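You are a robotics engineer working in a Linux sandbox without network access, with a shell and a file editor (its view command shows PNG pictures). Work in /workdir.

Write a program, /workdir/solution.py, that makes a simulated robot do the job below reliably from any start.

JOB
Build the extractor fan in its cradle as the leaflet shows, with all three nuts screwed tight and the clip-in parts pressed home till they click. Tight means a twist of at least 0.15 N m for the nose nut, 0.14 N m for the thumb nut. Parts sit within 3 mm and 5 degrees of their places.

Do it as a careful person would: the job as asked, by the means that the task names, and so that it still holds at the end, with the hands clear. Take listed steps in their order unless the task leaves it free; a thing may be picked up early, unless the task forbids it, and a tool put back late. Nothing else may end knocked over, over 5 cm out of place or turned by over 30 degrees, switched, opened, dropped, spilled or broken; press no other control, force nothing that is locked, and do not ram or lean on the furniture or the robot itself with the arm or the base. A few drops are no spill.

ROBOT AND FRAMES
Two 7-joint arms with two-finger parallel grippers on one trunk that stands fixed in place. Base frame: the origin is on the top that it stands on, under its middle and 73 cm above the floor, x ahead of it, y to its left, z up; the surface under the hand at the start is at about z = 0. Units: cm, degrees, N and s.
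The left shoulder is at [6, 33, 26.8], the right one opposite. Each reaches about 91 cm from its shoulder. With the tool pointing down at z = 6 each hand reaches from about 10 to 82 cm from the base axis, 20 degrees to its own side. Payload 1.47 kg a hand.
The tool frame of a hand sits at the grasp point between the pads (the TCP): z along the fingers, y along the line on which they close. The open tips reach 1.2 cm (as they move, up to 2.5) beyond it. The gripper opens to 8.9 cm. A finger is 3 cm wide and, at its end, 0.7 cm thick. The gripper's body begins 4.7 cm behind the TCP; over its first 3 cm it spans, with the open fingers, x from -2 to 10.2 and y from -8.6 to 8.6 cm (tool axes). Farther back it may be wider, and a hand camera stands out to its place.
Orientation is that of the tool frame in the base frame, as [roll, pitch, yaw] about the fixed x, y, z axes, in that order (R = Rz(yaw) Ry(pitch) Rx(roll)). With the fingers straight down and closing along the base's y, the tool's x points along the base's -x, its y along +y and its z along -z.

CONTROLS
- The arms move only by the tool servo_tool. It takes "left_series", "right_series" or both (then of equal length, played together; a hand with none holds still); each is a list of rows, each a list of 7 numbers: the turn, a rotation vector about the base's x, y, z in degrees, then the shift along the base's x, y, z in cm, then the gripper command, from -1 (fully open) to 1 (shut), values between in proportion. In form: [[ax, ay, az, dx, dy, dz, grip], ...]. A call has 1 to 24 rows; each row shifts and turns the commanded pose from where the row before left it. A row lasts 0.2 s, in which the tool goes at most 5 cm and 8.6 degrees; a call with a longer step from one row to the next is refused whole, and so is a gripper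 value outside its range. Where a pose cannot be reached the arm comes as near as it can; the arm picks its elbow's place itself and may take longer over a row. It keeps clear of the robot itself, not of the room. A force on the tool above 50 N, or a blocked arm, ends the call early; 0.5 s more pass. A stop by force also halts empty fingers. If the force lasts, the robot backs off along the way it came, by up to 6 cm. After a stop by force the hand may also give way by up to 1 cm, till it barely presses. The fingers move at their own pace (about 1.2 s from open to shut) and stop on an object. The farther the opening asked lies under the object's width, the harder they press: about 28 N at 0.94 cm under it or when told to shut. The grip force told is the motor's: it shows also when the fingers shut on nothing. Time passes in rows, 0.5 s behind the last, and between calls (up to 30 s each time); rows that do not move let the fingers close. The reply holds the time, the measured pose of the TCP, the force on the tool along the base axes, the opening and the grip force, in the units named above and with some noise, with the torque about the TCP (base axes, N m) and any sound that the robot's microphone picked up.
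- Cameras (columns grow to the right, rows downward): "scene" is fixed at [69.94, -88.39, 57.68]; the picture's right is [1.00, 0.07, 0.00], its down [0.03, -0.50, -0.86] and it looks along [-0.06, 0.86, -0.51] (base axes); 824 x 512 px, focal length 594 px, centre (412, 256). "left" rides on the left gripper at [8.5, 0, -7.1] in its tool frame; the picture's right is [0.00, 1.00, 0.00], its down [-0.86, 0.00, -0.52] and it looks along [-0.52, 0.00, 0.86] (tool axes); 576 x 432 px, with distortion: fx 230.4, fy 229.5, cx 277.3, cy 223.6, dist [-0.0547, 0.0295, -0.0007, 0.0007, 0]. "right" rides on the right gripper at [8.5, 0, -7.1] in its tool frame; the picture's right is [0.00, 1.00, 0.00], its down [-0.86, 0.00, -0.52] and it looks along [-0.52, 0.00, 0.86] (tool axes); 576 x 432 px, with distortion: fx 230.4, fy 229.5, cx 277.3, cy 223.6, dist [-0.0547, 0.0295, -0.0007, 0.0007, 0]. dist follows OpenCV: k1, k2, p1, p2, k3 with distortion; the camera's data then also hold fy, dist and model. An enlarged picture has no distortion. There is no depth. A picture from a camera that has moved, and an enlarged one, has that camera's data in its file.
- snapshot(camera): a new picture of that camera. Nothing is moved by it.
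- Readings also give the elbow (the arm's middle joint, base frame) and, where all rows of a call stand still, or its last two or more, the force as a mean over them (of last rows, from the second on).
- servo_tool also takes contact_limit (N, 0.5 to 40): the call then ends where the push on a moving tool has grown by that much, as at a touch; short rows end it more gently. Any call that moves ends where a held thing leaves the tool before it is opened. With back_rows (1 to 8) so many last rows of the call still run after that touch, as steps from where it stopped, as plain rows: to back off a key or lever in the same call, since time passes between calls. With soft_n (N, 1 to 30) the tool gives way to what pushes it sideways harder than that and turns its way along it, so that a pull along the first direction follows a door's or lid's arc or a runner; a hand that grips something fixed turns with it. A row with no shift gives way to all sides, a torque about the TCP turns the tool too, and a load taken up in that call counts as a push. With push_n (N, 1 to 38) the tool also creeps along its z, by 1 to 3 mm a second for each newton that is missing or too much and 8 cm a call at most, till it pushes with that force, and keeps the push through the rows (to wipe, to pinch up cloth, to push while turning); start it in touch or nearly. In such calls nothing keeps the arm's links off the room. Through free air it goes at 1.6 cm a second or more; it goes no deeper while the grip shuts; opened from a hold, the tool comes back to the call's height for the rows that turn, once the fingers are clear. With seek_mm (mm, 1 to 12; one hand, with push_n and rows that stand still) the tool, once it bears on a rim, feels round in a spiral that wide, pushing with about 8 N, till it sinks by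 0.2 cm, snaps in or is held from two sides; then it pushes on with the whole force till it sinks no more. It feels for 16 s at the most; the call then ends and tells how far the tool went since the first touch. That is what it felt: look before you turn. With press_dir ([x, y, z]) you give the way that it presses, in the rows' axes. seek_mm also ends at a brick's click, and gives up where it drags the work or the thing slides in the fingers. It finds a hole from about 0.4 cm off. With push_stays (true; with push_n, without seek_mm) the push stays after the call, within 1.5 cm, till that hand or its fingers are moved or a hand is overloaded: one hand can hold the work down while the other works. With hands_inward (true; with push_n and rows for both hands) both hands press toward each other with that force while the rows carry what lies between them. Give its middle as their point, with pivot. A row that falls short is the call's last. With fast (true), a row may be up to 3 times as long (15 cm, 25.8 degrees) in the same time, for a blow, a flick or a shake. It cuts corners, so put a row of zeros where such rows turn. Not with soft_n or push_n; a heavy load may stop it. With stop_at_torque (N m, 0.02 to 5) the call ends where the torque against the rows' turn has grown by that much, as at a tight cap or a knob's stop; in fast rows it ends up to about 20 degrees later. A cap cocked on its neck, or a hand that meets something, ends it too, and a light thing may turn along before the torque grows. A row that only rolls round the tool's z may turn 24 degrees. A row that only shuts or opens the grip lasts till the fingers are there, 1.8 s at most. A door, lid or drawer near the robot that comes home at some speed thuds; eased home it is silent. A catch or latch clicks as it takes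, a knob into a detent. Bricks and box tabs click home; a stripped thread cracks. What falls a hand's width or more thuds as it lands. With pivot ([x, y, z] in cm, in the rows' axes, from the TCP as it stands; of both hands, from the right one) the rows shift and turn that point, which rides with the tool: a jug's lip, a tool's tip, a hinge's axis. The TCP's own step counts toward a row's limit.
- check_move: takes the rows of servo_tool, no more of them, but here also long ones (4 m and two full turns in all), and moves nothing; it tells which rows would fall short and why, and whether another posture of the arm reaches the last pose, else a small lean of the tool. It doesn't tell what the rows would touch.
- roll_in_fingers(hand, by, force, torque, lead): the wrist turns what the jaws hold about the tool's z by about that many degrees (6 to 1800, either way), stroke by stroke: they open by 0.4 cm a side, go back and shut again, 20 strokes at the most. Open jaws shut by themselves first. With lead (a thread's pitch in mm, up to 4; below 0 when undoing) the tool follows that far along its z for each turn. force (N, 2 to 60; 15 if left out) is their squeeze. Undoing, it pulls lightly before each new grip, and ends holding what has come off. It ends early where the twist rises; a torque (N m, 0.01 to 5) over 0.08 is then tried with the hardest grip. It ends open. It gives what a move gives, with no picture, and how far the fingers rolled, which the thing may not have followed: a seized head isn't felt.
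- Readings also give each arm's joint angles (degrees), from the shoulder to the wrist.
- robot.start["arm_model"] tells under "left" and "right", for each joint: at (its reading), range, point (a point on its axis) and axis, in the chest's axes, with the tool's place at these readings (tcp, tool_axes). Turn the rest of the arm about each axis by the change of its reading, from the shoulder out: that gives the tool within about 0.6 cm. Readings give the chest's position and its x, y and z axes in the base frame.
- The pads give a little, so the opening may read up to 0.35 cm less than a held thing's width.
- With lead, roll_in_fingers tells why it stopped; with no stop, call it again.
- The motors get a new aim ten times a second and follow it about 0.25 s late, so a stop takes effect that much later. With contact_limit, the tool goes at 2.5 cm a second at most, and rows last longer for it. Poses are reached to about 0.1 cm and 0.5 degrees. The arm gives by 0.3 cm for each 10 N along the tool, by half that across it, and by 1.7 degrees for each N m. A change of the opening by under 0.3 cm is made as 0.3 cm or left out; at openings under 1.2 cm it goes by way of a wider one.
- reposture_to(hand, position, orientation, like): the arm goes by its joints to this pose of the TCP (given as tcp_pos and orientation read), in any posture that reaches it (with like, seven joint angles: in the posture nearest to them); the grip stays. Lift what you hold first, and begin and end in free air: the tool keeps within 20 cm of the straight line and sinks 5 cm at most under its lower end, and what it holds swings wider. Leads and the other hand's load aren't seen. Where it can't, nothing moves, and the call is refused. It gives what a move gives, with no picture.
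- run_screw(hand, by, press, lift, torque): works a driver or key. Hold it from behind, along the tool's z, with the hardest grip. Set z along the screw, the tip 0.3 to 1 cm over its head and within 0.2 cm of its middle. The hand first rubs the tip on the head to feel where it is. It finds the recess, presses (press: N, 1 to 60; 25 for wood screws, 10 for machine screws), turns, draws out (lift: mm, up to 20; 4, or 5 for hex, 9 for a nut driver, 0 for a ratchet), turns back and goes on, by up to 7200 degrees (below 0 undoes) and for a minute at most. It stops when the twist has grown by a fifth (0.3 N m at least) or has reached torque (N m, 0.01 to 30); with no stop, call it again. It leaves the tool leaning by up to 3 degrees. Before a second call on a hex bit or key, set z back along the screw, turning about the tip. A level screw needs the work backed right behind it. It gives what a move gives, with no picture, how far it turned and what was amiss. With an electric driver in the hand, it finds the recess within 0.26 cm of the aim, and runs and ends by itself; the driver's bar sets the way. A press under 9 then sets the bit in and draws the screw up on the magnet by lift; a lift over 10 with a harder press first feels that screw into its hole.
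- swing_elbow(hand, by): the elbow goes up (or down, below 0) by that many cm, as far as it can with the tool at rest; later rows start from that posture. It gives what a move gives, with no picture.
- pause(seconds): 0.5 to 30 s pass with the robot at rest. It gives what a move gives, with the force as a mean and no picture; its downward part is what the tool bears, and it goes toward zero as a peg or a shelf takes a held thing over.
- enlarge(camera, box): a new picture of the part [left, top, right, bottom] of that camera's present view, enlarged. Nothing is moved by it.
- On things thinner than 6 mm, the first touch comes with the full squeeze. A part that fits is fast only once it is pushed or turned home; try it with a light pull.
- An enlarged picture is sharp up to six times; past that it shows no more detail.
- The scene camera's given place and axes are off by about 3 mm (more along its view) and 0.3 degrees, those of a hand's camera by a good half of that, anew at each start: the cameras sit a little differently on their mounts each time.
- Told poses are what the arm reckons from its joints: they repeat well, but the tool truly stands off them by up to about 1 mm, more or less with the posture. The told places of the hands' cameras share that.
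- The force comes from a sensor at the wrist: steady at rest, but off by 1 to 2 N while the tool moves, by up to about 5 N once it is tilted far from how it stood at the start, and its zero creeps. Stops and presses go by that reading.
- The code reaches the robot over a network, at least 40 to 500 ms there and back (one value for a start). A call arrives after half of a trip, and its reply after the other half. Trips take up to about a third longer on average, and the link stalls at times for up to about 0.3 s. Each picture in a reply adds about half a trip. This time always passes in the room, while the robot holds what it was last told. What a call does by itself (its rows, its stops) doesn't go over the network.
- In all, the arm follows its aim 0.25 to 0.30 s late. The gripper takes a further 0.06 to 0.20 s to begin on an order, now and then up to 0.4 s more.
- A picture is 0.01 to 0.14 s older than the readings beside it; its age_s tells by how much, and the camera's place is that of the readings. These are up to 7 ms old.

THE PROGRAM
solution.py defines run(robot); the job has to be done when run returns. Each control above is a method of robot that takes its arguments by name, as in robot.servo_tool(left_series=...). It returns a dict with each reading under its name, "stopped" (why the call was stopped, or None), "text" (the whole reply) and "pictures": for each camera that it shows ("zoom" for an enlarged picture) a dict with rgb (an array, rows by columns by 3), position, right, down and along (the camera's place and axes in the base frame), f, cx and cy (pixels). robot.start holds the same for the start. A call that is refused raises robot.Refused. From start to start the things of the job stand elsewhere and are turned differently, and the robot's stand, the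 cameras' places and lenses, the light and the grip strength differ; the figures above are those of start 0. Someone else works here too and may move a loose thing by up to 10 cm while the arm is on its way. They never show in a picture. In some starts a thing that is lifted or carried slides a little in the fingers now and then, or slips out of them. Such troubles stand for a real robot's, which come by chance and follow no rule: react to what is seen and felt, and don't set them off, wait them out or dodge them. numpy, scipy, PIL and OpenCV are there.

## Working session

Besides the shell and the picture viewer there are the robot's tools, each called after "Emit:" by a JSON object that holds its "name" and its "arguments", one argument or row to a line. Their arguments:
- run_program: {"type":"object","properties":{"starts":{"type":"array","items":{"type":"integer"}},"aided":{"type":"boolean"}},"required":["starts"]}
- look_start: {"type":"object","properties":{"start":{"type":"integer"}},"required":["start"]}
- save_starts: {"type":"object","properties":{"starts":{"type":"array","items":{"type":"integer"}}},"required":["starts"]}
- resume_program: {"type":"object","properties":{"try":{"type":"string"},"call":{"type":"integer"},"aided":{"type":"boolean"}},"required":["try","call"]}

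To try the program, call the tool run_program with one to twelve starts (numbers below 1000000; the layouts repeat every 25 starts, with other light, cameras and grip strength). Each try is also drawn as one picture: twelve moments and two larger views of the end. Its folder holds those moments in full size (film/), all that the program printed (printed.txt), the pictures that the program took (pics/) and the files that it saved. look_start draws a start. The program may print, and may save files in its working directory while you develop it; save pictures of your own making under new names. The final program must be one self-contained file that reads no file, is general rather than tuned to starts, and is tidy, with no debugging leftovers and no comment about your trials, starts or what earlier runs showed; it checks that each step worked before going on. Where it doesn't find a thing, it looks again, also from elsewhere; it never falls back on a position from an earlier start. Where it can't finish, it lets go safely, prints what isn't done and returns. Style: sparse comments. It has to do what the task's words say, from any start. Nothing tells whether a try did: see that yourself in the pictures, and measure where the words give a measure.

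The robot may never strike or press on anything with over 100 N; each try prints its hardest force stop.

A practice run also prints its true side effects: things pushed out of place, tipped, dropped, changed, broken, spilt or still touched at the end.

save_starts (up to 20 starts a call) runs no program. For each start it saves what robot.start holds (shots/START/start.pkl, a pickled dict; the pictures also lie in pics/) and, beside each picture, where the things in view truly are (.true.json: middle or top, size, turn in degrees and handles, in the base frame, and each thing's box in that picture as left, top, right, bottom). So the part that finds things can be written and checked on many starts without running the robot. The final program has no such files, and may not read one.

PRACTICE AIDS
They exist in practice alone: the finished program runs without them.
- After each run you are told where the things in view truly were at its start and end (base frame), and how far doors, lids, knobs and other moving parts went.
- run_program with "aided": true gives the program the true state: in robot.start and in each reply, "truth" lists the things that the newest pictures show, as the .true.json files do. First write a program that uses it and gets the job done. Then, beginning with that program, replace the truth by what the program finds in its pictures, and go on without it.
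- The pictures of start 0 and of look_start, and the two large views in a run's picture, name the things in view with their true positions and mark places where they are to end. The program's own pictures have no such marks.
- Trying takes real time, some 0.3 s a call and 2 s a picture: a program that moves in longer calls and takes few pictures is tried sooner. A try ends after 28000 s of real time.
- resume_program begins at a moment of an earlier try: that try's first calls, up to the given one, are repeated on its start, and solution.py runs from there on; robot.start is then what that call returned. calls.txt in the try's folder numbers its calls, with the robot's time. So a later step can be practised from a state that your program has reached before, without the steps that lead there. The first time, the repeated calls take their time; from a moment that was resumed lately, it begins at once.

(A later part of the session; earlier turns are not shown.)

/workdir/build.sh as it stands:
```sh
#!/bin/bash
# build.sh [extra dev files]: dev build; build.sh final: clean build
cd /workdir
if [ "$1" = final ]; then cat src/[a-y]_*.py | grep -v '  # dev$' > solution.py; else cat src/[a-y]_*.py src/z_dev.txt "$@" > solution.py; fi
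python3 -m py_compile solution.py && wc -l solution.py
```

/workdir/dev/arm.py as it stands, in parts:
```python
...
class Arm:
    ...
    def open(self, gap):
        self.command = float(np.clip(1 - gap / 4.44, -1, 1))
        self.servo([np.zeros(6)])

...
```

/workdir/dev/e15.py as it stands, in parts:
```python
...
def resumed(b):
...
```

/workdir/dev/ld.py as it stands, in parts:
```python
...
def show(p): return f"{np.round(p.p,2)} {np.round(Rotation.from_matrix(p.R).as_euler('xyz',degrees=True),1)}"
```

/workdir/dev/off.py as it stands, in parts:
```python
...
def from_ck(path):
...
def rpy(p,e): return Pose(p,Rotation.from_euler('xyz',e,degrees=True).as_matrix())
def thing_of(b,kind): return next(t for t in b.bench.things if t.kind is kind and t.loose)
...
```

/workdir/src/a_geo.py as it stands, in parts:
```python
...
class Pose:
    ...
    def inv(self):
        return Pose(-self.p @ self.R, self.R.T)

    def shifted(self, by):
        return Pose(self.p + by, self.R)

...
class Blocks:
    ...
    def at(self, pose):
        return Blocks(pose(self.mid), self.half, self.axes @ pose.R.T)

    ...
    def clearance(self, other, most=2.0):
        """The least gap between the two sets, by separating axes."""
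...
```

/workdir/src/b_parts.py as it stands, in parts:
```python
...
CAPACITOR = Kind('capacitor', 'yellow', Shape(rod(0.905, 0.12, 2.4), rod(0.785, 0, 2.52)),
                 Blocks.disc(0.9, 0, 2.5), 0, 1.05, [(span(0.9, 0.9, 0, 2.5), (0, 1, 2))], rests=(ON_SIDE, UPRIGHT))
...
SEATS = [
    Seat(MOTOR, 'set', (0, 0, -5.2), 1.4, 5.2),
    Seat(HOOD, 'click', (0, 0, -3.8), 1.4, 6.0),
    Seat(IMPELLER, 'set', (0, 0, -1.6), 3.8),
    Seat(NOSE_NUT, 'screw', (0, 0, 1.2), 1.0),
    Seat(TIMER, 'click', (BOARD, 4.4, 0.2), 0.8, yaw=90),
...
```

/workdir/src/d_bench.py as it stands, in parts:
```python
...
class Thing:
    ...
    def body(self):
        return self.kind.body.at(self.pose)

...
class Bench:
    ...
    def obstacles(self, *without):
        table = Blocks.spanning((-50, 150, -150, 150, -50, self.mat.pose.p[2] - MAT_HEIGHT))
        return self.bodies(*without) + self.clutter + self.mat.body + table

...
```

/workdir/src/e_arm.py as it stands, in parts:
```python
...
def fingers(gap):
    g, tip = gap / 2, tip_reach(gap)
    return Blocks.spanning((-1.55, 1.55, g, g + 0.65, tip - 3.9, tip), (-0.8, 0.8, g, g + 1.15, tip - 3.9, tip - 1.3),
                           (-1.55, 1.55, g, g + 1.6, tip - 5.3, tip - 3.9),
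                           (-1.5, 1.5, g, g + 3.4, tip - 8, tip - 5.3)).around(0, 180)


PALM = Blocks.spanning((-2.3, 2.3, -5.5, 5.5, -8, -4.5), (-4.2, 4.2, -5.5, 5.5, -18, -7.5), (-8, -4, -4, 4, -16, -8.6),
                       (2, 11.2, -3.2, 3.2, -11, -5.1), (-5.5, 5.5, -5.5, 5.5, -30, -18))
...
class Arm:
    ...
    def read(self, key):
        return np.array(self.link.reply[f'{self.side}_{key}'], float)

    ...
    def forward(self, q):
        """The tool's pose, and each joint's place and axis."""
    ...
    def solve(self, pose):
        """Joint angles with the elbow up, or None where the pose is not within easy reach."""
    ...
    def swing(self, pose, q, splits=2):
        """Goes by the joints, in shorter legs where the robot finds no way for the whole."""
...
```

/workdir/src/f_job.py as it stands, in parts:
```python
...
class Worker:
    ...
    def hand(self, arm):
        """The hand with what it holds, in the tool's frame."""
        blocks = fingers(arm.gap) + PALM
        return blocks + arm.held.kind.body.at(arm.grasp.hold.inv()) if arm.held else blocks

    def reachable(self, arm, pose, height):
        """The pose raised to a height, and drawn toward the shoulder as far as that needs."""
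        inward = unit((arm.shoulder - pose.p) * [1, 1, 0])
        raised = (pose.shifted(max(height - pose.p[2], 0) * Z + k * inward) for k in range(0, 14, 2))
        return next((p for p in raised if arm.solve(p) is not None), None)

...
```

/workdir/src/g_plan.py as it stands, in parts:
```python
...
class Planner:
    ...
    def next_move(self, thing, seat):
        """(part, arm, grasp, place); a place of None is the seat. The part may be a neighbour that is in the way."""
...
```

View /tmp/m.png

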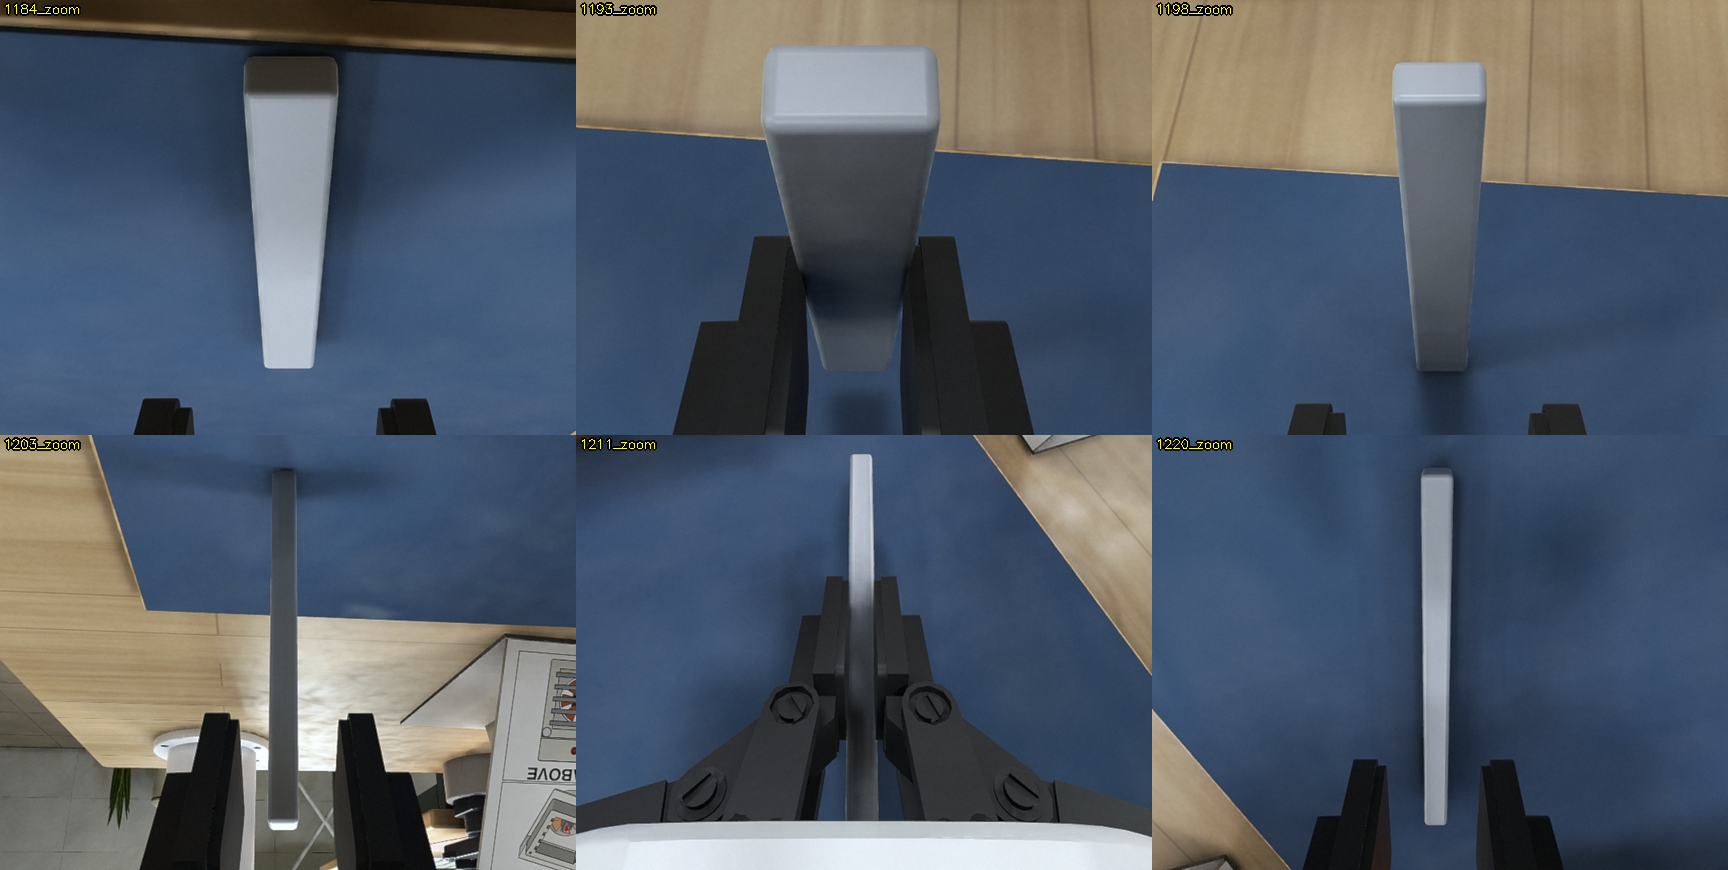

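```bash
cd /workdir && python3 - <<'E'
import glob,re,collections
D=collections.defaultdict(collections.Counter); F=collections.defaultdict(list)
for f in sorted(glob.glob('runs/032_start*/log.txt')):
    k=None; L=open(f).read().split('\n')
    for i,l in enumerate(L):
        if l.startswith('== step'): k=' '.join(l.split()[3:-3]); n=0; last=0; low=0
        if l.startswith('  pressing'): n+=1
        if l.startswith('  lowered'): low+=1
        m=re.match(r'   pushed \d+ \[.*?\] \[.*? (-?[\d.]+) *\]',l)
        if m: last=float(m[1])
        if 'snap' in l: D[k][f'press{n}']+=1; D[k][f'low{low}']+=1; F[k].append(round(last))
    t=[l.split('tilt ')[-1] for l in L if 'TRUE' in l and int(l.split('tilt ')[-1])>2]
    if t: print(f[5:16],collections.Counter(t))
for k in D: print(k,dict(sorted(D[k].items())),sorted(F[k]))
E
sed -n 128,166p runs/032_start14/log.txt | cut -c1-150; sed -n 40,60p runs/032_start19/log.txt | cut -c1-150
```

```text
032_start13 Counter({'177': 18, '180': 9, '176': 9, '160': 6, '159': 3})
032_start19 Counter({'10': 1})
032_start22 Counter({'180': 54})
hood {'low1': 9, 'low2': 3, 'press0': 10, 'press1': 2} [11, 11, 12, 14, 15, 16, 16, 22, 22, 22, 24, 28]
timer module {'low1': 11, 'low2': 1, 'press0': 11, 'press1': 1} [12, 12, 12, 15, 15, 15, 16, 21, 22, 22, 24, 24]
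capacitor {'low1': 11, 'press0': 11} [11, 11, 12, 13, 15, 15, 16, 17, 17, 21, 22]
terminal block {'low1': 7, 'low2': 4, 'press0': 8, 'press1': 3} [11, 17, 18, 19, 19, 20, 20, 20, 22, 23, 24]
wiring cover {'low1': 10, 'low2': 1, 'press0': 11} [11, 13, 13, 13, 17, 18, 18, 18, 20, 21, 23]
pilot lens {'low1': 9, 'low2': 2, 'press0': 11} [5, 6, 7, 8, 10, 10, 10, 10, 12, 12, 12]
slat {'low1': 46, 'low2': 6, 'press0': 52} [0, 0, 0, 1, 2, 2, 3, 3, 3, 4, 4, 4, 4, 4, 4, 4, 4, 4, 4, 5, 5, 5, 5, 5, 5, 6, 6, 6, 7, 7, 7, 8, 8, 8, 8, 8, 8, 8, 9, 9, 9, 10, 10, 10, 10, 11, 11, 11, 11, 12, 12, 12]
  lowered 0.7 of 0.8 [-0.05  0.03] [0.5 0.1 0.1] [-0.04 -0.13 -0.01]
   pushed 5 [44.62 -3.05 11.44] [-1.7 -1.7  5.6] [-0.09 -0.03 -0.01]
   pushed 11 [44.63 -3.06 11.4 ] [-1.9 -1.6  8.6] [-0.09 -0.04 -0.02]
   pushed 11 [44.62 -3.06 11.36] [-1.9 -1.4 11.5] [-0.09 -0.06  0.  ]
  firmer 0.6 [-0.03  0.03] [0.4 0.2 0.6]
   pushed 12 [44.64 -3.05 11.37] [-3.1 -2.5  8.6] [-0.1  -0.04 -0.02]
   pushed 12 [44.62 -3.06 11.36] [-2.1 -1.5 12. ] [-0.09 -0.06 -0.01]
   pushed 26 [44.62 -3.07 11.3 ] [-2.4 -1.5 17. ] [-0.08 -0.06 -0.01]
   pushed 26 [44.6 -3.1 11.2] [-1.5 -0.5 21.2] [-0.04 -0.12 -0.02]
   pushed 26 [44.56 -3.09 11.15] [-0.6 -1.7 25.3] [-0.03 -0.11  0.  ]
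  relaxed [44.58 -3.1  11.16] [ 0.5 -0.2 -0.9]
  verify 0.9 [ 0.01 -0.04  0.14] [-0.2  2.1 -0. ] TRUE [44.7, -3.1, 8.9] yaw -90.0 tilt 0
  pressing [0.03 0.04 0.46]
   pushed 46 [44.67 -3.06 12.58] [-1.6 -1.4  8.9] [-0.15 -0.04 -0.02]
   pushed 46 [44.66 -3.07 12.58] [-0.6 -0.2 15.6] [-0.17 -0.04 -0.02]
   pushed 46 [44.67 -3.09 12.56] [-2.1 -1.4 22. ] [-0.15  0.01  0.  ]
    stopped: servo_tool stopped in row 4 (right hand): the force on the tool passed its limit at 50 N (the readings are from after the stop); the comm
    ['heard: snap']
   pushed 46 [44.53 -3.14 12.25] [ 0.4 -0.5  0. ] [ 0.02 -0.09 -0.01]
  relaxed [44.56 -3.11 12.26] [ 0.1 -0.4  0.1]
  verify 0.93 [ 0.02  0.   -0.01] [-0.1  1.9  0.6] TRUE [44.7, -3.1, 8.5] yaw -91.0 tilt 1
== step 5 capacitor call 383 t=646
  confirm capacitor 0.85 1 [ 34.96 -32.27   0.66] [53.6 -0.7 79.9] [-0.09  0.03 -0.06]
  top -1
t=655 capacitor right slack 0.6 lean 0 -> [51.  14.7  2.1] [90.  -0.  79.7]
  confirm capacitor 0.34 1 [ 36.98 -32.44   2.11] [ 128.3    0.7 -100.2] [ 0.04  0.21 -0.03]
TROUBLE the capacitor is not where it was
found terminal block  0.89 [ 42.65 -38.56   2.  ] [90.  -0.  34.4]
found capacitor  0.81 [ 35.02 -32.13   0.72] [56.3  0.1 90.7]
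  confirm capacitor 0.79 1 [ 34.94 -32.13   0.71] [56.7  0.1 90.5] [-0.08  0.01 -0.01]
  top -1
t=678 capacitor right slack 0.6 lean 0 -> [51.99  8.46  2.1 ] [90.  -0.  90.5]
  confirm capacitor 0.87 1 [ 37.03 -32.1    1.86] [123.8  -0.1 -89.3] [-0.    0.   -0.23]
  top 1
  took capacitor right 1.79 1.8
    stopped: servo_tool stopped in row 2 (right hand): the force on the tool passed its limit at 56 N (the readings are from after the stop); the comm
TROUBLE the right arm was stopped on its way
    stopped: servo_tool stopped in row 4 (right hand): the force on the tool passed its limit at 82 N (the readings are from after the stop); the comm
TROUBLE the right arm was stopped on its way
   pushed 12 [55.21 -7.54  7.89] [-1.6  1.9  7.2] [ 0.08  0.13 -0.01]
   pushed 12 [55.2  -7.52  7.89] [0.1 0.2 9.6] [0.11 0.17 0.  ]
   pushed 12 [55.2  -7.52  7.89] [-0.4  0.8 11.1] [0.1  0.21 0.  ]
   pushed 26 [55.18 -7.51  7.89] [ 0.2  0.7 16.7] [0.22 0.23 0.  ]
   pushed 26 [55.19 -7.5   7.85] [-0.4  0.1 22.8] [0.37 0.14 0.01]
   pushed 26 [55.19 -7.51  7.84] [-1.5  0.9 24.7] [0.35 0.11 0.01]
  relaxed [55.17 -7.44  7.85] [0.4 1.  0.5]
  verify 0.89 [-0.02  0.01  0.41] [ 0.1 -9.   0. ] TRUE [55.5, -7.5, 4.9] yaw -90.0 tilt 10
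  pressing [0.01 0.02 0.95]
   pushed 46 [55.32 -7.48  8.71] [-0.6  0.5  5.2] [0.04 0.13 0.  ]
   pushed 46 [55.31 -7.48  8.71] [ 0.1  0.9 11.2] [0.09 0.24 0.  ]
   pushed 46 [55.29 -7.46  8.71] [-0.3  0.8 16.7] [0.1  0.31 0.01]
   pushed 46 [55.29 -7.46  8.7 ] [-1.8  1.6 23. ] [0.15 0.44 0.03]
    stopped: servo_tool stopped in row 4 (left hand): the force on the tool passed its limit at 74 N (the readings are from after the stop); the comma
   pushed 46 [55.02 -7.11  7.95] [-0.5 -0.2  1. ] [0.13 0.06 0.01]
   pushed 46 [55.2  -7.35  7.93] [-5.4  4.5  9.3] [0.23 0.23 0.  ]
   pushed 46 [55.17 -7.35  7.89] [-5.2  5.3 15.1] [0.22 0.27 0.  ]
    ['heard: snap']
   pushed 46 [55.21 -7.47  7.82] [-3.1  0.6 18.1] [0.44 0.4  0.09]
  relaxed [55.2  -7.49  7.86] [ 0.2 -1.6  1.3]
  verify 0.93 [ 0.07  0.   -0.02] [0.1 0.5 0.3] TRUE [55.3, -7.5, 4.3] yaw -90.0 tilt 0
```

```bash
cd /workdir && tail -48 runs/032_start14/calls.txt | cut -c1-110 | head -34; sed -n 27,39p runs/032_start19/log.txt | cut -c1-150
```

```text
377 638.5 s servo_tool
378 640.0 s servo_tool
379 641.6 s servo_tool
380 643.5 s servo_tool
381 644.4 s servo_tool
382 646.0 s servo_tool
383 646.2 s enlarge
384 648.5 s reposture_to
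385 648.7 s enlarge
386 651.5 s reposture_to
387 654.7 s reposture_to
388 654.9 s enlarge
389 657.1 s servo_tool
390 660.5 s reposture_to
391 663.1 s reposture_to
392 663.3 s enlarge
393 665.2 s reposture_to
394 665.4 s enlarge
395 667.4 s reposture_to
396 667.6 s enlarge
397 670.9 s reposture_to
398 671.1 s enlarge
399 674.1 s reposture_to
400 678.2 s reposture_to
401 678.5 s enlarge
402 680.2 s servo_tool
403 683.2 s reposture_to
404 685.6 s reposture_to
405 685.9 s enlarge
406 688.6 s servo_tool
407 690.6 s servo_tool
408 692.1 s servo_tool
409 694.5 s servo_tool
410 695.9 s servo_tool
  base 0.85 [-0.05  0.   -0.01] [ 0.05 -0.15 -0.17]
  lowered 1.31 of 1.4 [ 0.04 -0.  ] [-0.1 -0.2 -0.1] [-0.01 -0.03  0.03]
    stopped: servo_tool stopped in row 2 (right hand): it sank and bears again, or is held from two sides; the commanded pose is now the measured one
  sought 0.01 [ 0.01 -0.02] stopped in row 2 (right hand): it sank and bears again, or is held from two sides; the commanded pose is now the measured 
  verify 0.78 [ 0.03  0.04 -0.02] [-0.  -0.3  0.1] TRUE [55.3, -7.5, 5.6] yaw 90.0 tilt 0
== step 1 hood call 79 t=188
t=188 hood left slack 0.6 lean 0 -> None
  confirm hood 0.91 1 [56.06 14.44  1.19] [ 0.  -0.  19.7] [-0.01 -0.1   0.03]
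  flipped 0.6
  took hood left 4.4 4.4
  hold 0.52 [-0.08 -0.05 -0.  ] [-0.  -0.3  0.2] | slid 0.89 [ 0.01 -0.04  0.63] [ 0.1 -1.7  0.2]
  base 0.92 [-0.09 -0.01  0.02] [ 0.05 -0.21  0.06]
  lowered 1.21 of 1.4 [ 0.08 -0.01] [-0.1  1.   0.4] [-0.02 -0.02  0.  ]
```

View /workdir/runs/032_start14/film.png

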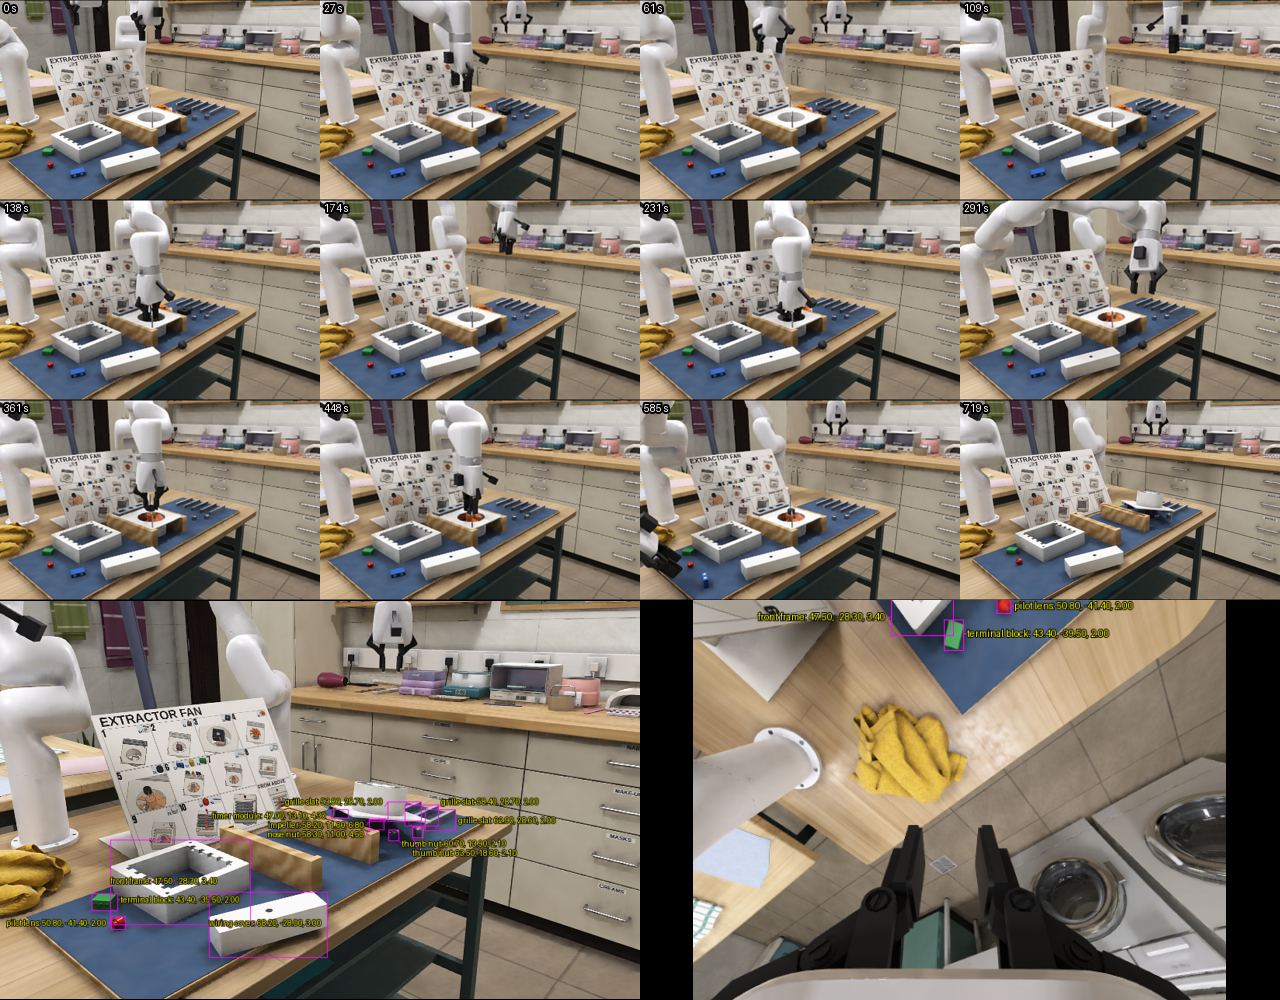

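```bash
cd /workdir && tail -15 runs/032_start14/calls.txt | cut -c1-110 | tr '\n' ';'; cat > /tmp/a.py <<'E'
exec(open('/workdir/dev/off.py').read())
import warnings; warnings.simplefilter('ignore')
b=from_ck('032_start14/ck05.pkl'); t=thing_of(b,CAPACITOR); t.pose=rpy([37.03,-32.1,2.09],[123.8,-0.1,-89.3])
m=b.planner.next_move(t,SEATS[5]); _,arm,g,place=m; print(arm.side,show(t.pose*g.hold),show(place),show(place*g.hold))
now=(t.pose*g.hold).shifted(4*Z); planned=place*g.hold; goal=b.reachable(arm,planned,planned.p[2]+3)
print(arm.solve(now),arm.solve(goal))
obst=b.bench.obstacles(t); hand=fingers(1.8)+PALM+t.kind.body.at(g.hold.inv())
for height in (0,12,16,20,24):
    a=now if now.p[2]>=height else b.reachable(arm,now,height); c=goal if goal.p[2]>height-.5 else b.reachable(arm,goal,height)
    P=[arm.forward(q)[0] for q in np.linspace(arm.solve(a),arm.solve(c),20)]
    print(height,min(hand.at(p).clearance(obst,3) for p in P),[np.round(p.p).tolist() for p in P[::3]])
E
python3 /tmp/a.py
```

```text
410 695.9 s servo_tool;411 698.9 s reposture_to;412 700.2 s servo_tool;413 701.1 s servo_tool;414 702.6 s servo_tool;415 703.6 s servo_tool;416 705.2 s servo_tool;417 706.1 s servo_tool;418 707.6 s servo_tool;419 708.6 s servo_tool;420 711.2 s reposture_to;421 712.1 s servo_tool;422 713.7 s servo_tool;423 715.5 s servo_tool;424 718.6 s reposture_to;right [ 35.5  -32.12   3.69] [179.9   0.2   0.7] [51.99  8.46  2.1 ] [90.  -0.  90.7] [52.37  8.46  4.28] [-180.    34.  -179.3]
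[  1.8  -17.26   0.   163.03  -0.17  34.44   1.23] [ 45.36  30.55   0.   109.32 -59.66  27.07 -84.02]
0 -1.7632635492820539 [[35.0, -32.0, 8.0], [41.0, -29.0, 9.0], [45.0, -24.0, 9.0], [49.0, -18.0, 10.0], [52.0, -11.0, 9.0], [53.0, -3.0, 9.0], [53.0, 6.0, 8.0]]
12 0.2748631794804397 [[35.0, -32.0, 12.0], [40.0, -29.0, 13.0], [45.0, -25.0, 14.0], [49.0, -19.0, 14.0], [52.0, -12.0, 14.0], [53.0, -3.0, 14.0], [53.0, 5.0, 12.0]]
16 3 [[35.0, -32.0, 16.0], [40.0, -30.0, 17.0], [45.0, -25.0, 18.0], [49.0, -19.0, 19.0], [52.0, -12.0, 18.0], [54.0, -4.0, 18.0], [53.0, 5.0, 17.0]]
20 3 [[35.0, -32.0, 20.0], [40.0, -30.0, 21.0], [45.0, -25.0, 22.0], [49.0, -20.0, 22.0], [52.0, -12.0, 22.0], [54.0, -4.0, 22.0], [53.0, 5.0, 21.0]]
24 3 [[35.0, -32.0, 24.0], [40.0, -30.0, 25.0], [45.0, -25.0, 26.0], [49.0, -20.0, 26.0], [52.0, -12.0, 26.0], [54.0, -4.0, 26.0], [53.0, 5.0, 25.0]]
```

```bash
cd /workdir && cat > dev/x1.txt <<'E'
def run(robot):
    b = resumed(robot); arm = b.arms[1]
    print(arm.read('joint angles'), show(arm.pose), arm.solve(arm.pose), arm.read('elbow'))
    goal = Pose([52.37, 8.46, 16], Rotation.from_euler('xyz', [-180, 34, -179.3], degrees=True).as_matrix())
    q = arm.solve(goal); print(q)
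    print([np.round(arm.forward(k)[0].p).tolist() for k in np.linspace(arm.read('joint angles'), q, 8)])
    arm.command = 1.0
    arm.swing(goal, q); print(b.link.reply['text'])
    print(arm.read('joint angles'), show(arm.pose))
    robot.snapshot(camera='scene')
E
echo '{"resume": "/workdir/runs/032_start14/ck05.pkl"}' > dev/cfg.json; ./build.sh dev/x1.txt
```

```text
1874 solution.py
```

Emit:
{"name": "resume_program", "arguments": {
  "try": "032_start14",
  "call": 410
}}

```text
start 14: the program ran to its end; ended at 702 s after 3 calls; force stops 0; side effects: xf capacitor is still touched; picture: runs/033_start14/film.png
truly, at the start (base frame, cm): fan motor middle [54.8, 8.0, 4.9], turned 90.0 degrees; impeller middle [43.8, 11.5, 2.6], turned 90.0 degrees; front frame middle [47.3, -29.5, 3.4], turned 90.0 degrees; motor hood middle [52.9, 15.8, 2.2], turned -179.0 degrees; nose nut middle [70.5, -8.7, 1.5], turned 18.0 degrees; terminal block middle [43.2, -40.7, 2.0], turned 35.0 degrees; capacitor middle [36.1, -32.5, 1.4], turned -176.0 degrees; timer module middle [59.7, -40.9, 1.8], turned 66.0 degrees; wiring cover middle [68.0, -29.1, 3.0], turned -109.0 degrees; pilot lens middle [51.0, -44.0, 2.0], turned -123.0 degrees; thumb nut middle [60.2, 12.7, 2.1], turned -43.0 degrees; thumb nut middle [63.3, 17.2, 2.1], turned 90.0 degrees; grille slat middle [62.3, 27.5, 2.0], turned 90.0 degrees; grille slat middle [57.8, 27.5, 2.0], turned 90.0 degrees; grille slat middle [53.3, 27.5, 2.0], turned 90.0 degrees; grille slat middle [48.8, 27.5, 2.0], turned 90.0 degrees
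truly, at the end (base frame, cm): fan motor middle [55.3, -7.5, 5.6], turned 1.0 degrees; impeller middle [55.2, -7.6, 6.9], turned 19.0 degrees; front frame middle [47.3, -29.5, 3.4], turned 90.0 degrees; motor hood middle [55.3, -7.5, 4.3], turned -90.0 degrees; nose nut middle [55.3, -7.5, 9.2], turned -33.0 degrees; terminal block middle [43.3, -40.7, 2.0], turned 35.0 degrees; capacitor middle [53.3, 8.5, 13.9], turned -79.0 degrees; timer module middle [44.7, -3.1, 8.5], turned -91.0 degrees; wiring cover middle [68.0, -29.1, 3.0], turned -109.0 degrees; pilot lens middle [51.0, -44.0, 2.0], turned -123.0 degrees; thumb nut middle [60.2, 12.7, 2.1], turned -43.0 degrees; thumb nut middle [63.3, 17.2, 2.1], turned 90.0 degrees; grille slat middle [62.3, 27.5, 2.0], turned 90.0 degrees; grille slat middle [57.8, 27.5, 2.0], turned 90.0 degrees; grille slat middle [53.3, 27.5, 2.0], turned 90.0 degrees; grille slat middle [48.8, 27.5, 2.0], turned 90.0 degrees
[  0.8 -30.5   1.  157.    0.6  53.    0.7] [ 35.5  -32.09  15.95] [180.   -0.5   0.6] [  1.81 -30.76   0.   157.21  -0.01  53.05   1.22] [ -4.4  -33.1   54.68]
[ 46.68  20.88   0.   109.76 -46.92  33.4  -97.62]
[[36.0, -32.0, 16.0], [40.0, -30.0, 17.0], [44.0, -26.0, 18.0], [48.0, -21.0, 18.0], [51.0, -15.0, 19.0], [53.0, -8.0, 18.0], [54.0, 0.0, 17.0], [52.0, 8.0, 16.0]]
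time_s: 701.5
left_tcp_pos: [33.95, 49.94, 34.04]
left_orientation: [179.8, 0.1, -50.0]
left_ft_force: [0.0, 0.1, -0.3]
left_wrist_torque: [-0.02, 0.02, -0.01]
left_finger_gap: 3.25
left_grasp_force: 0.1
left_joint angles: [-31.0, -29.2, -0.1, 125.7, -0.1, 83.7, -81.1]
left_elbow: [-2.32, 28.0, 54.89]
right_tcp_pos: [52.43, 8.53, 16.06]
right_orientation: [180.0, 33.9, -179.1]
right_ft_force: [-0.7, -0.5, 0.7]
right_wrist_torque: [0.05, 0.0, 0.04]
right_finger_gap: 1.77
right_grasp_force: 27.8
right_joint angles: [45.1, 21.0, 1.8, 109.5, -47.5, 33.8, -97.6]
right_elbow: [16.82, -22.0, 52.3]
chest position: [-0.0, -0.01, 26.81]
chest axes: [[1.0, 0.0001, 0.0], [-0.0001, 1.0, 0.0], [0.0, 0.0, 1.0]]
[ 45.1  21.    1.8 109.5 -47.5  33.8 -97.6] [52.34  8.48 16.05] [-180.    33.9 -179.1]
```

```bash
cd /workdir && cat > dev/x1.txt <<'E'
def run(robot):
    b = resumed(robot); arm = b.arms[1]
    print(arm.read('joint angles'), show(arm.pose), arm.solve(arm.pose), arm.read('elbow'), arm.read('ft_force'))
    robot.snapshot(camera='scene')
E
./build.sh dev/x1.txt
```

```text
1868 solution.py
```

Emit:
{"name": "resume_program", "arguments": {
  "try": "032_start14",
  "call": 411
}}

```text
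start 14: the program ran to its end; ended at 702 s after 2 calls; force stops 0; side effects: xf capacitor is still touched; picture: runs/034_start14/film.png
truly, at the start (base frame, cm): fan motor middle [54.8, 8.0, 4.9], turned 90.0 degrees; impeller middle [43.8, 11.5, 2.6], turned 90.0 degrees; front frame middle [47.3, -29.5, 3.4], turned 90.0 degrees; motor hood middle [52.9, 15.8, 2.2], turned -179.0 degrees; nose nut middle [70.5, -8.7, 1.5], turned 18.0 degrees; terminal block middle [43.2, -40.7, 2.0], turned 35.0 degrees; capacitor middle [36.1, -32.5, 1.4], turned -176.0 degrees; timer module middle [59.7, -40.9, 1.8], turned 66.0 degrees; wiring cover middle [68.0, -29.1, 3.0], turned -109.0 degrees; pilot lens middle [51.0, -44.0, 2.0], turned -123.0 degrees; thumb nut middle [60.2, 12.7, 2.1], turned -43.0 degrees; thumb nut middle [63.3, 17.2, 2.1], turned 90.0 degrees; grille slat middle [62.3, 27.5, 2.0], turned 90.0 degrees; grille slat middle [57.8, 27.5, 2.0], turned 90.0 degrees; grille slat middle [53.3, 27.5, 2.0], turned 90.0 degrees; grille slat middle [48.8, 27.5, 2.0], turned 90.0 degrees
truly, at the end (base frame, cm): impeller middle [55.2, -7.6, 6.9], turned 19.0 degrees; front frame middle [47.3, -29.5, 3.4], turned 90.0 degrees; motor hood middle [55.3, -7.5, 4.3], turned -90.0 degrees; nose nut middle [55.3, -7.5, 9.2], turned -33.0 degrees; terminal block middle [43.3, -40.7, 2.0], turned 35.0 degrees; capacitor middle [53.4, 8.5, 13.9], turned -74.0 degrees; timer module middle [44.7, -3.1, 8.5], turned -91.0 degrees; wiring cover middle [68.0, -29.1, 3.0], turned -109.0 degrees; pilot lens middle [51.0, -44.0, 2.0], turned -123.0 degrees; thumb nut middle [60.2, 12.7, 2.1], turned -43.0 degrees; thumb nut middle [63.3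, 17.2, 2.1], turned 90.0 degrees; grille slat middle [62.3, 27.5, 2.0], turned 90.0 degrees; grille slat middle [57.8, 27.5, 2.0], turned 90.0 degrees; grille slat middle [53.3, 27.5, 2.0], turned 90.0 degrees; grille slat middle [48.8, 27.5, 2.0], turned 90.0 degrees; grille slat middle [44.3, 27.5, 2.0], turned 90.0 degrees
[ 44.7  21.3   2.1 108.7 -45.8  34.5 -98.9] [52.49  8.49 16.06] [ 180.    33.1 -179.6] [ 46.62  21.15   0.   109.04 -44.87  33.97 -99.31] [ 16.9  -21.9   52.18] [-0.7 -0.6  0.8]
```

```bash
cd /workdir && ls && wc -l src/* && cat build.sh && cat dev/cfg.json && cat src/e_arm.py
```

```text
__pycache__
build.sh
dev
pics
runs
shots
show_truth.py
solution.py
src
start0
  218 src/a_geo.py
  127 src/b_parts.py
  186 src/c_vision.py
  225 src/d_bench.py
  219 src/e_arm.py
  117 src/f_job.py
  226 src/g_plan.py
  189 src/h_hand.py
  295 src/i_build.py
   62 src/z_dev.txt
 1864 total
#!/bin/bash
# build.sh [extra dev files]: dev build; build.sh final: clean build
cd /workdir
if [ "$1" = final ]; then cat src/[a-y]_*.py | grep -v '  # dev$' > solution.py; else cat src/[a-y]_*.py src/z_dev.txt "$@" > solution.py; fi
python3 -m py_compile solution.py && wc -l solution.py
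{"resume": "/workdir/runs/032_start14/ck05.pkl"}


# ---------------------------------------------------------------- the arms

class Trouble(Exception):
    """A step didn't go as expected; the job looks again and tries anew."""


class Link:
    """The robot, its latest readings, and a count of the parts that it has heard click in and not pop out."""

    def __init__(self, robot):
        self.robot, self.reply, self.clicks = robot, robot.start, 0

    def call(self, name, **arguments):
        try:
            self.reply = {**self.reply, **getattr(self.robot, name)(**arguments)}
        except self.robot.Refused as reason:
            raise Trouble(f'{name} was refused: {reason}') from None
        heard = [line for line in self.reply['text'].splitlines() if line.startswith('heard')]
        self.clicks += any('snap' in line or 'click' in line for line in heard) - any('pop' in line for line in heard)
        note_call(name, arguments, self.reply, heard)  # dev
        return self.reply


def tip_reach(gap):
    return np.sqrt(5.5 ** 2 - (gap / 2 - 0.93) ** 2) - 3.03


def fingers(gap):
    g, tip = gap / 2, tip_reach(gap)
    return Blocks.spanning((-1.55, 1.55, g, g + 0.65, tip - 3.9, tip), (-0.8, 0.8, g, g + 1.15, tip - 3.9, tip - 1.3),
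                           (-1.55, 1.55, g, g + 1.6, tip - 5.3, tip - 3.9),
                           (-1.5, 1.5, g, g + 3.4, tip - 8, tip - 5.3)).around(0, 180)


PALM = Blocks.spanning((-2.3, 2.3, -5.5, 5.5, -8, -4.5), (-4.2, 4.2, -5.5, 5.5, -18, -7.5), (-8, -4, -4, 4, -16, -8.6),
                       (2, 11.2, -3.2, 3.2, -11, -5.1), (-5.5, 5.5, -5.5, 5.5, -30, -18))
STILL = np.zeros(6)


class Arm:
    def __init__(self, link, side):
        self.link, self.side, self.sign = link, side, 1 if side == 'left' else -1
        start = link.robot.start
        model, chest = start['arm_model'][side], np.array(start['chest position'])
        self.home, self.axes = np.array(model['at']), unit(np.array(model['axis']))
        self.pivots = np.array(model['point']) + chest
        self.zero = Pose(model['tcp'] + chest, Rotation.from_matrix(np.transpose(model['tool_axes'])).as_matrix())
        self.shoulder = self.pivots[0]
        self.offset, self.skew, self.unloaded = np.zeros(3), Pose(), np.zeros(3)
        self.lens = View(start['pictures'][side])
        self.mount = self.pose.inv() * self.lens.cam
        self.command, self.clutter, self.solved = -1.0, Blocks(), {}
        self.held = self.grasp = None
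        self.aim = self.pose.p

    def read(self, key):
        return np.array(self.link.reply[f'{self.side}_{key}'], float)

    @property
    def pose(self):
        R = Rotation.from_euler('xyz', self.read('orientation'), degrees=True).as_matrix()
        return Pose(self.read('tcp_pos') + self.offset, R)

    @property
    def gap(self):
        return float(self.read('finger_gap'))

    @property
    def force(self):
        return self.read('ft_force') - self.unloaded

    def tare(self):
        self.unloaded, self.aim = self.read('ft_force'), self.pose.p

    def relax(self):
        """Takes back what the arm has given way by since the tare."""
        self.shift(self.pose.p - self.aim, 0.6)

    @property
    def holds(self):
        return abs(self.gap + 0.1 - self.grasp.width) < 0.35

    @property
    def carried(self):
        """The pose of the part in the jaws."""
        return self.pose * self.grasp.hold.inv()

    def forward(self, q):
        """The tool's pose, and each joint's place and axis."""
        R, p, pivots, axes = EYE, 0, [], []
        for pivot, axis, spin in zip(self.pivots, self.axes,
                                     Rotation.from_rotvec(self.axes * np.radians(q - self.home)[:, None]).as_matrix()):
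            pivots.append(R @ pivot + p)
            axes.append(R @ axis)
            R = R @ spin
            p = pivots[-1] - R @ pivot
        return Pose(p, R) * self.zero, np.array(pivots), np.array(axes)

    def solve(self, pose):
        """Joint angles with the elbow up, or None where the pose is not within easy reach."""
        key = np.round(np.r_[pose.p, 20 * pose.R.ravel()], 1).tobytes()
        if key not in self.solved:
            found = []
            for swivel in (0, -15, -30):
                if found and found[-1][1] > 2.4 or (q := self.posture(pose, swivel)) is None:
                    break
                found.append((q, self.shoulder_room(q)))
            q, room = best(found)
            self.solved[key] = q if room > 1.7 else None
        return self.solved[key]

    def posture(self, pose, swivel):
        wrist = pose([0, 0, -24.5]) - self.shoulder
        if length(wrist) > 73:
            return None
        bearing = -self.sign * np.degrees(np.arctan2(wrist[1], wrist[0]))
        q = np.array([bearing, 15, swivel, 95, 0, 70, wrap(bearing - 180 + self.sign * Pose(R=pose.R @ DOWN).yaw)])
        free = [0, 1, 3, 4, 5, 6]
        for _ in range(16):
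            now, pivots, axes = self.forward(q)
            error = now.step_to(pose) / [30, 30, 30, 1, 1, 1]
            if np.abs(error).max() < 1e-3:
                q[6] = wrap(q[6])
                easy = 34 < q[3] < 167 and abs(q[4]) < 110 and 15 < q[5] < 160 and abs(q[6]) < 150 and abs(q[1]) < 100
                return q if easy else None
            J = np.c_[np.cross(axes, now.p - pivots) / 30, axes].T[:, free]
            step = np.degrees(np.linalg.solve(J.T @ J + 1e-3 * np.eye(6), J.T @ error))
            q[free] += step * min(1, 25 / np.abs(step).max())
        return None

    def mind(self, clutter):
        self.clutter, self.solved = clutter, {}

    def shoulder_room(self, q):
        """How far the upper arm, which bulges inward at the shoulder, stays from the clutter."""
        _, pivots, axes = self.forward(q)
        along, inward = unit(pivots[2] - pivots[1]), -self.sign * axes[1]
        core = [pivots[1] + a * along + b * inward for a, b in product(range(0, 17, 2), (0, 4.5, 8.5))]
        return self.clutter.distance(np.array(core)).min(initial=99) - 4.5

    def forearm(self, q):
        elbow, wrist = self.forward(q)[1][3:5]
        along = unit(wrist - elbow)
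        across = unit(np.cross(along, Z))
        return Blocks((elbow + wrist) / 2, [length(wrist - elbow) / 2 + 5, 6, 6], [along, across, np.cross(along, across)])

    def servo(self, rows, **options):
        """Plays rows of (turn, shift); tells whether they ran to their end."""
        rows = [[float(v) for v in row] + [self.command] for row in rows]
        for i in range(0, len(rows), 24):
            if self.link.call('servo_tool', **{f'{self.side}_series': rows[i:i + 24]}, **options)['stopped']:
                self.aim = self.pose.p
                return False
        self.aim = self.pose.p if 'push_n' in options else self.aim + np.sum(rows, 0)[3:6]
        return True

    def move(self, pose, step=3.0, **options):
        shift, rotation = pose.p - self.pose.p, np.degrees(turn_between(self.pose.R, pose.R))
        n = int(np.ceil(max(length(shift) / step, length(rotation) / 7, 1e-6)))
        return self.servo([np.r_[rotation, shift] / n] * n, **options)

    def shift(self, by, step=3.0, **options):
        return self.move(self.pose.shifted(by), step, **options)

    def withdraw(self, pose):
        """Backs out of a contact, which the robot may take for a loss of what it held and stop at."""
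        any(self.move(pose, 1.5) for _ in range(3))

    def settle(self, pose):
        for _ in range(5):
            error = self.pose.step_to(pose)
            if length(error[:2]) < 0.035 and abs(error[2]) < 0.08 and np.degrees(length(error[3:])) < 0.3:
                return
            self.move(pose, contact_limit=8)

    def swing(self, pose, q, splits=2):
        """Goes by the joints, in shorter legs where the robot finds no way for the whole."""
        angles = Rotation.from_matrix(pose.R).as_euler('xyz', degrees=True)
        try:
            return not self.link.call('reposture_to', hand=self.side, position=(pose.p - self.offset).tolist(),
                                      orientation=angles.tolist(), like=q.tolist())['stopped']
        except Trouble:
            note('refused', show(pose), sys.exc_info()[1])  # dev
            if not splits:
                raise
        middle = (self.read('joint angles') + q) / 2
        return self.swing(self.forward(middle)[0], middle, splits - 1) and self.swing(pose, q, splits - 1)

    def set_gap(self, gap):
        self.command = float(np.clip(1 - gap / 4.44, -1, 1))
        self.servo([STILL])

    def look(self, points, margin=0.5):
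        """An enlarged picture that holds these points."""
        self.lens.cam, size = self.pose * self.mount, self.lens.size
        points = np.atleast_2d(points)
        uv = self.lens.project(points)
        pad = margin * self.lens.f[0] / max(self.lens.cam.local(points)[:, 2].min(), 5)
        low, high = np.clip(uv.min(0) - pad, 0, size), np.clip(uv.max(0) + pad, 0, size)
        half = size / 2 * np.clip(((high - low) / size).max(), 1 / 6, 1)
        middle = np.clip((low + high) / 2, half, size - half)
        frame = [int(round(v)) for v in np.r_[middle - half, middle + half]]
        picture = self.link.call('enlarge', camera=self.side, box=frame)['pictures']['zoom']
        view = View(picture, (fingers(self.gap) + PALM[:1]).at(self.pose))
        view.cam = (view.cam * self.skew).shifted(self.offset)
        return view

    def viewpoints(self, target, eye):
        """Tool poses that put the camera at the eye with the target in free view, the most upright first."""
        sight, poses = unit(target - eye), []
        for yaw, slant in product(range(0, 360, 20), (12, 25)):
            y = unit(np.cross(sight, turn(Z, yaw) @ X))
            z = turn(y, slant) @ sight
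            R = np.c_[np.cross(y, z), y, z]
            cost = angle(z, -Z) + slant + 12 * abs(y[0]) + 0.06 * abs(wrap(yaw))
            poses.append((cost, Pose(eye - R @ self.mount.p, R)))
        return [pose for _, pose in sorted(poses, key=lambda c: c[0])]
```

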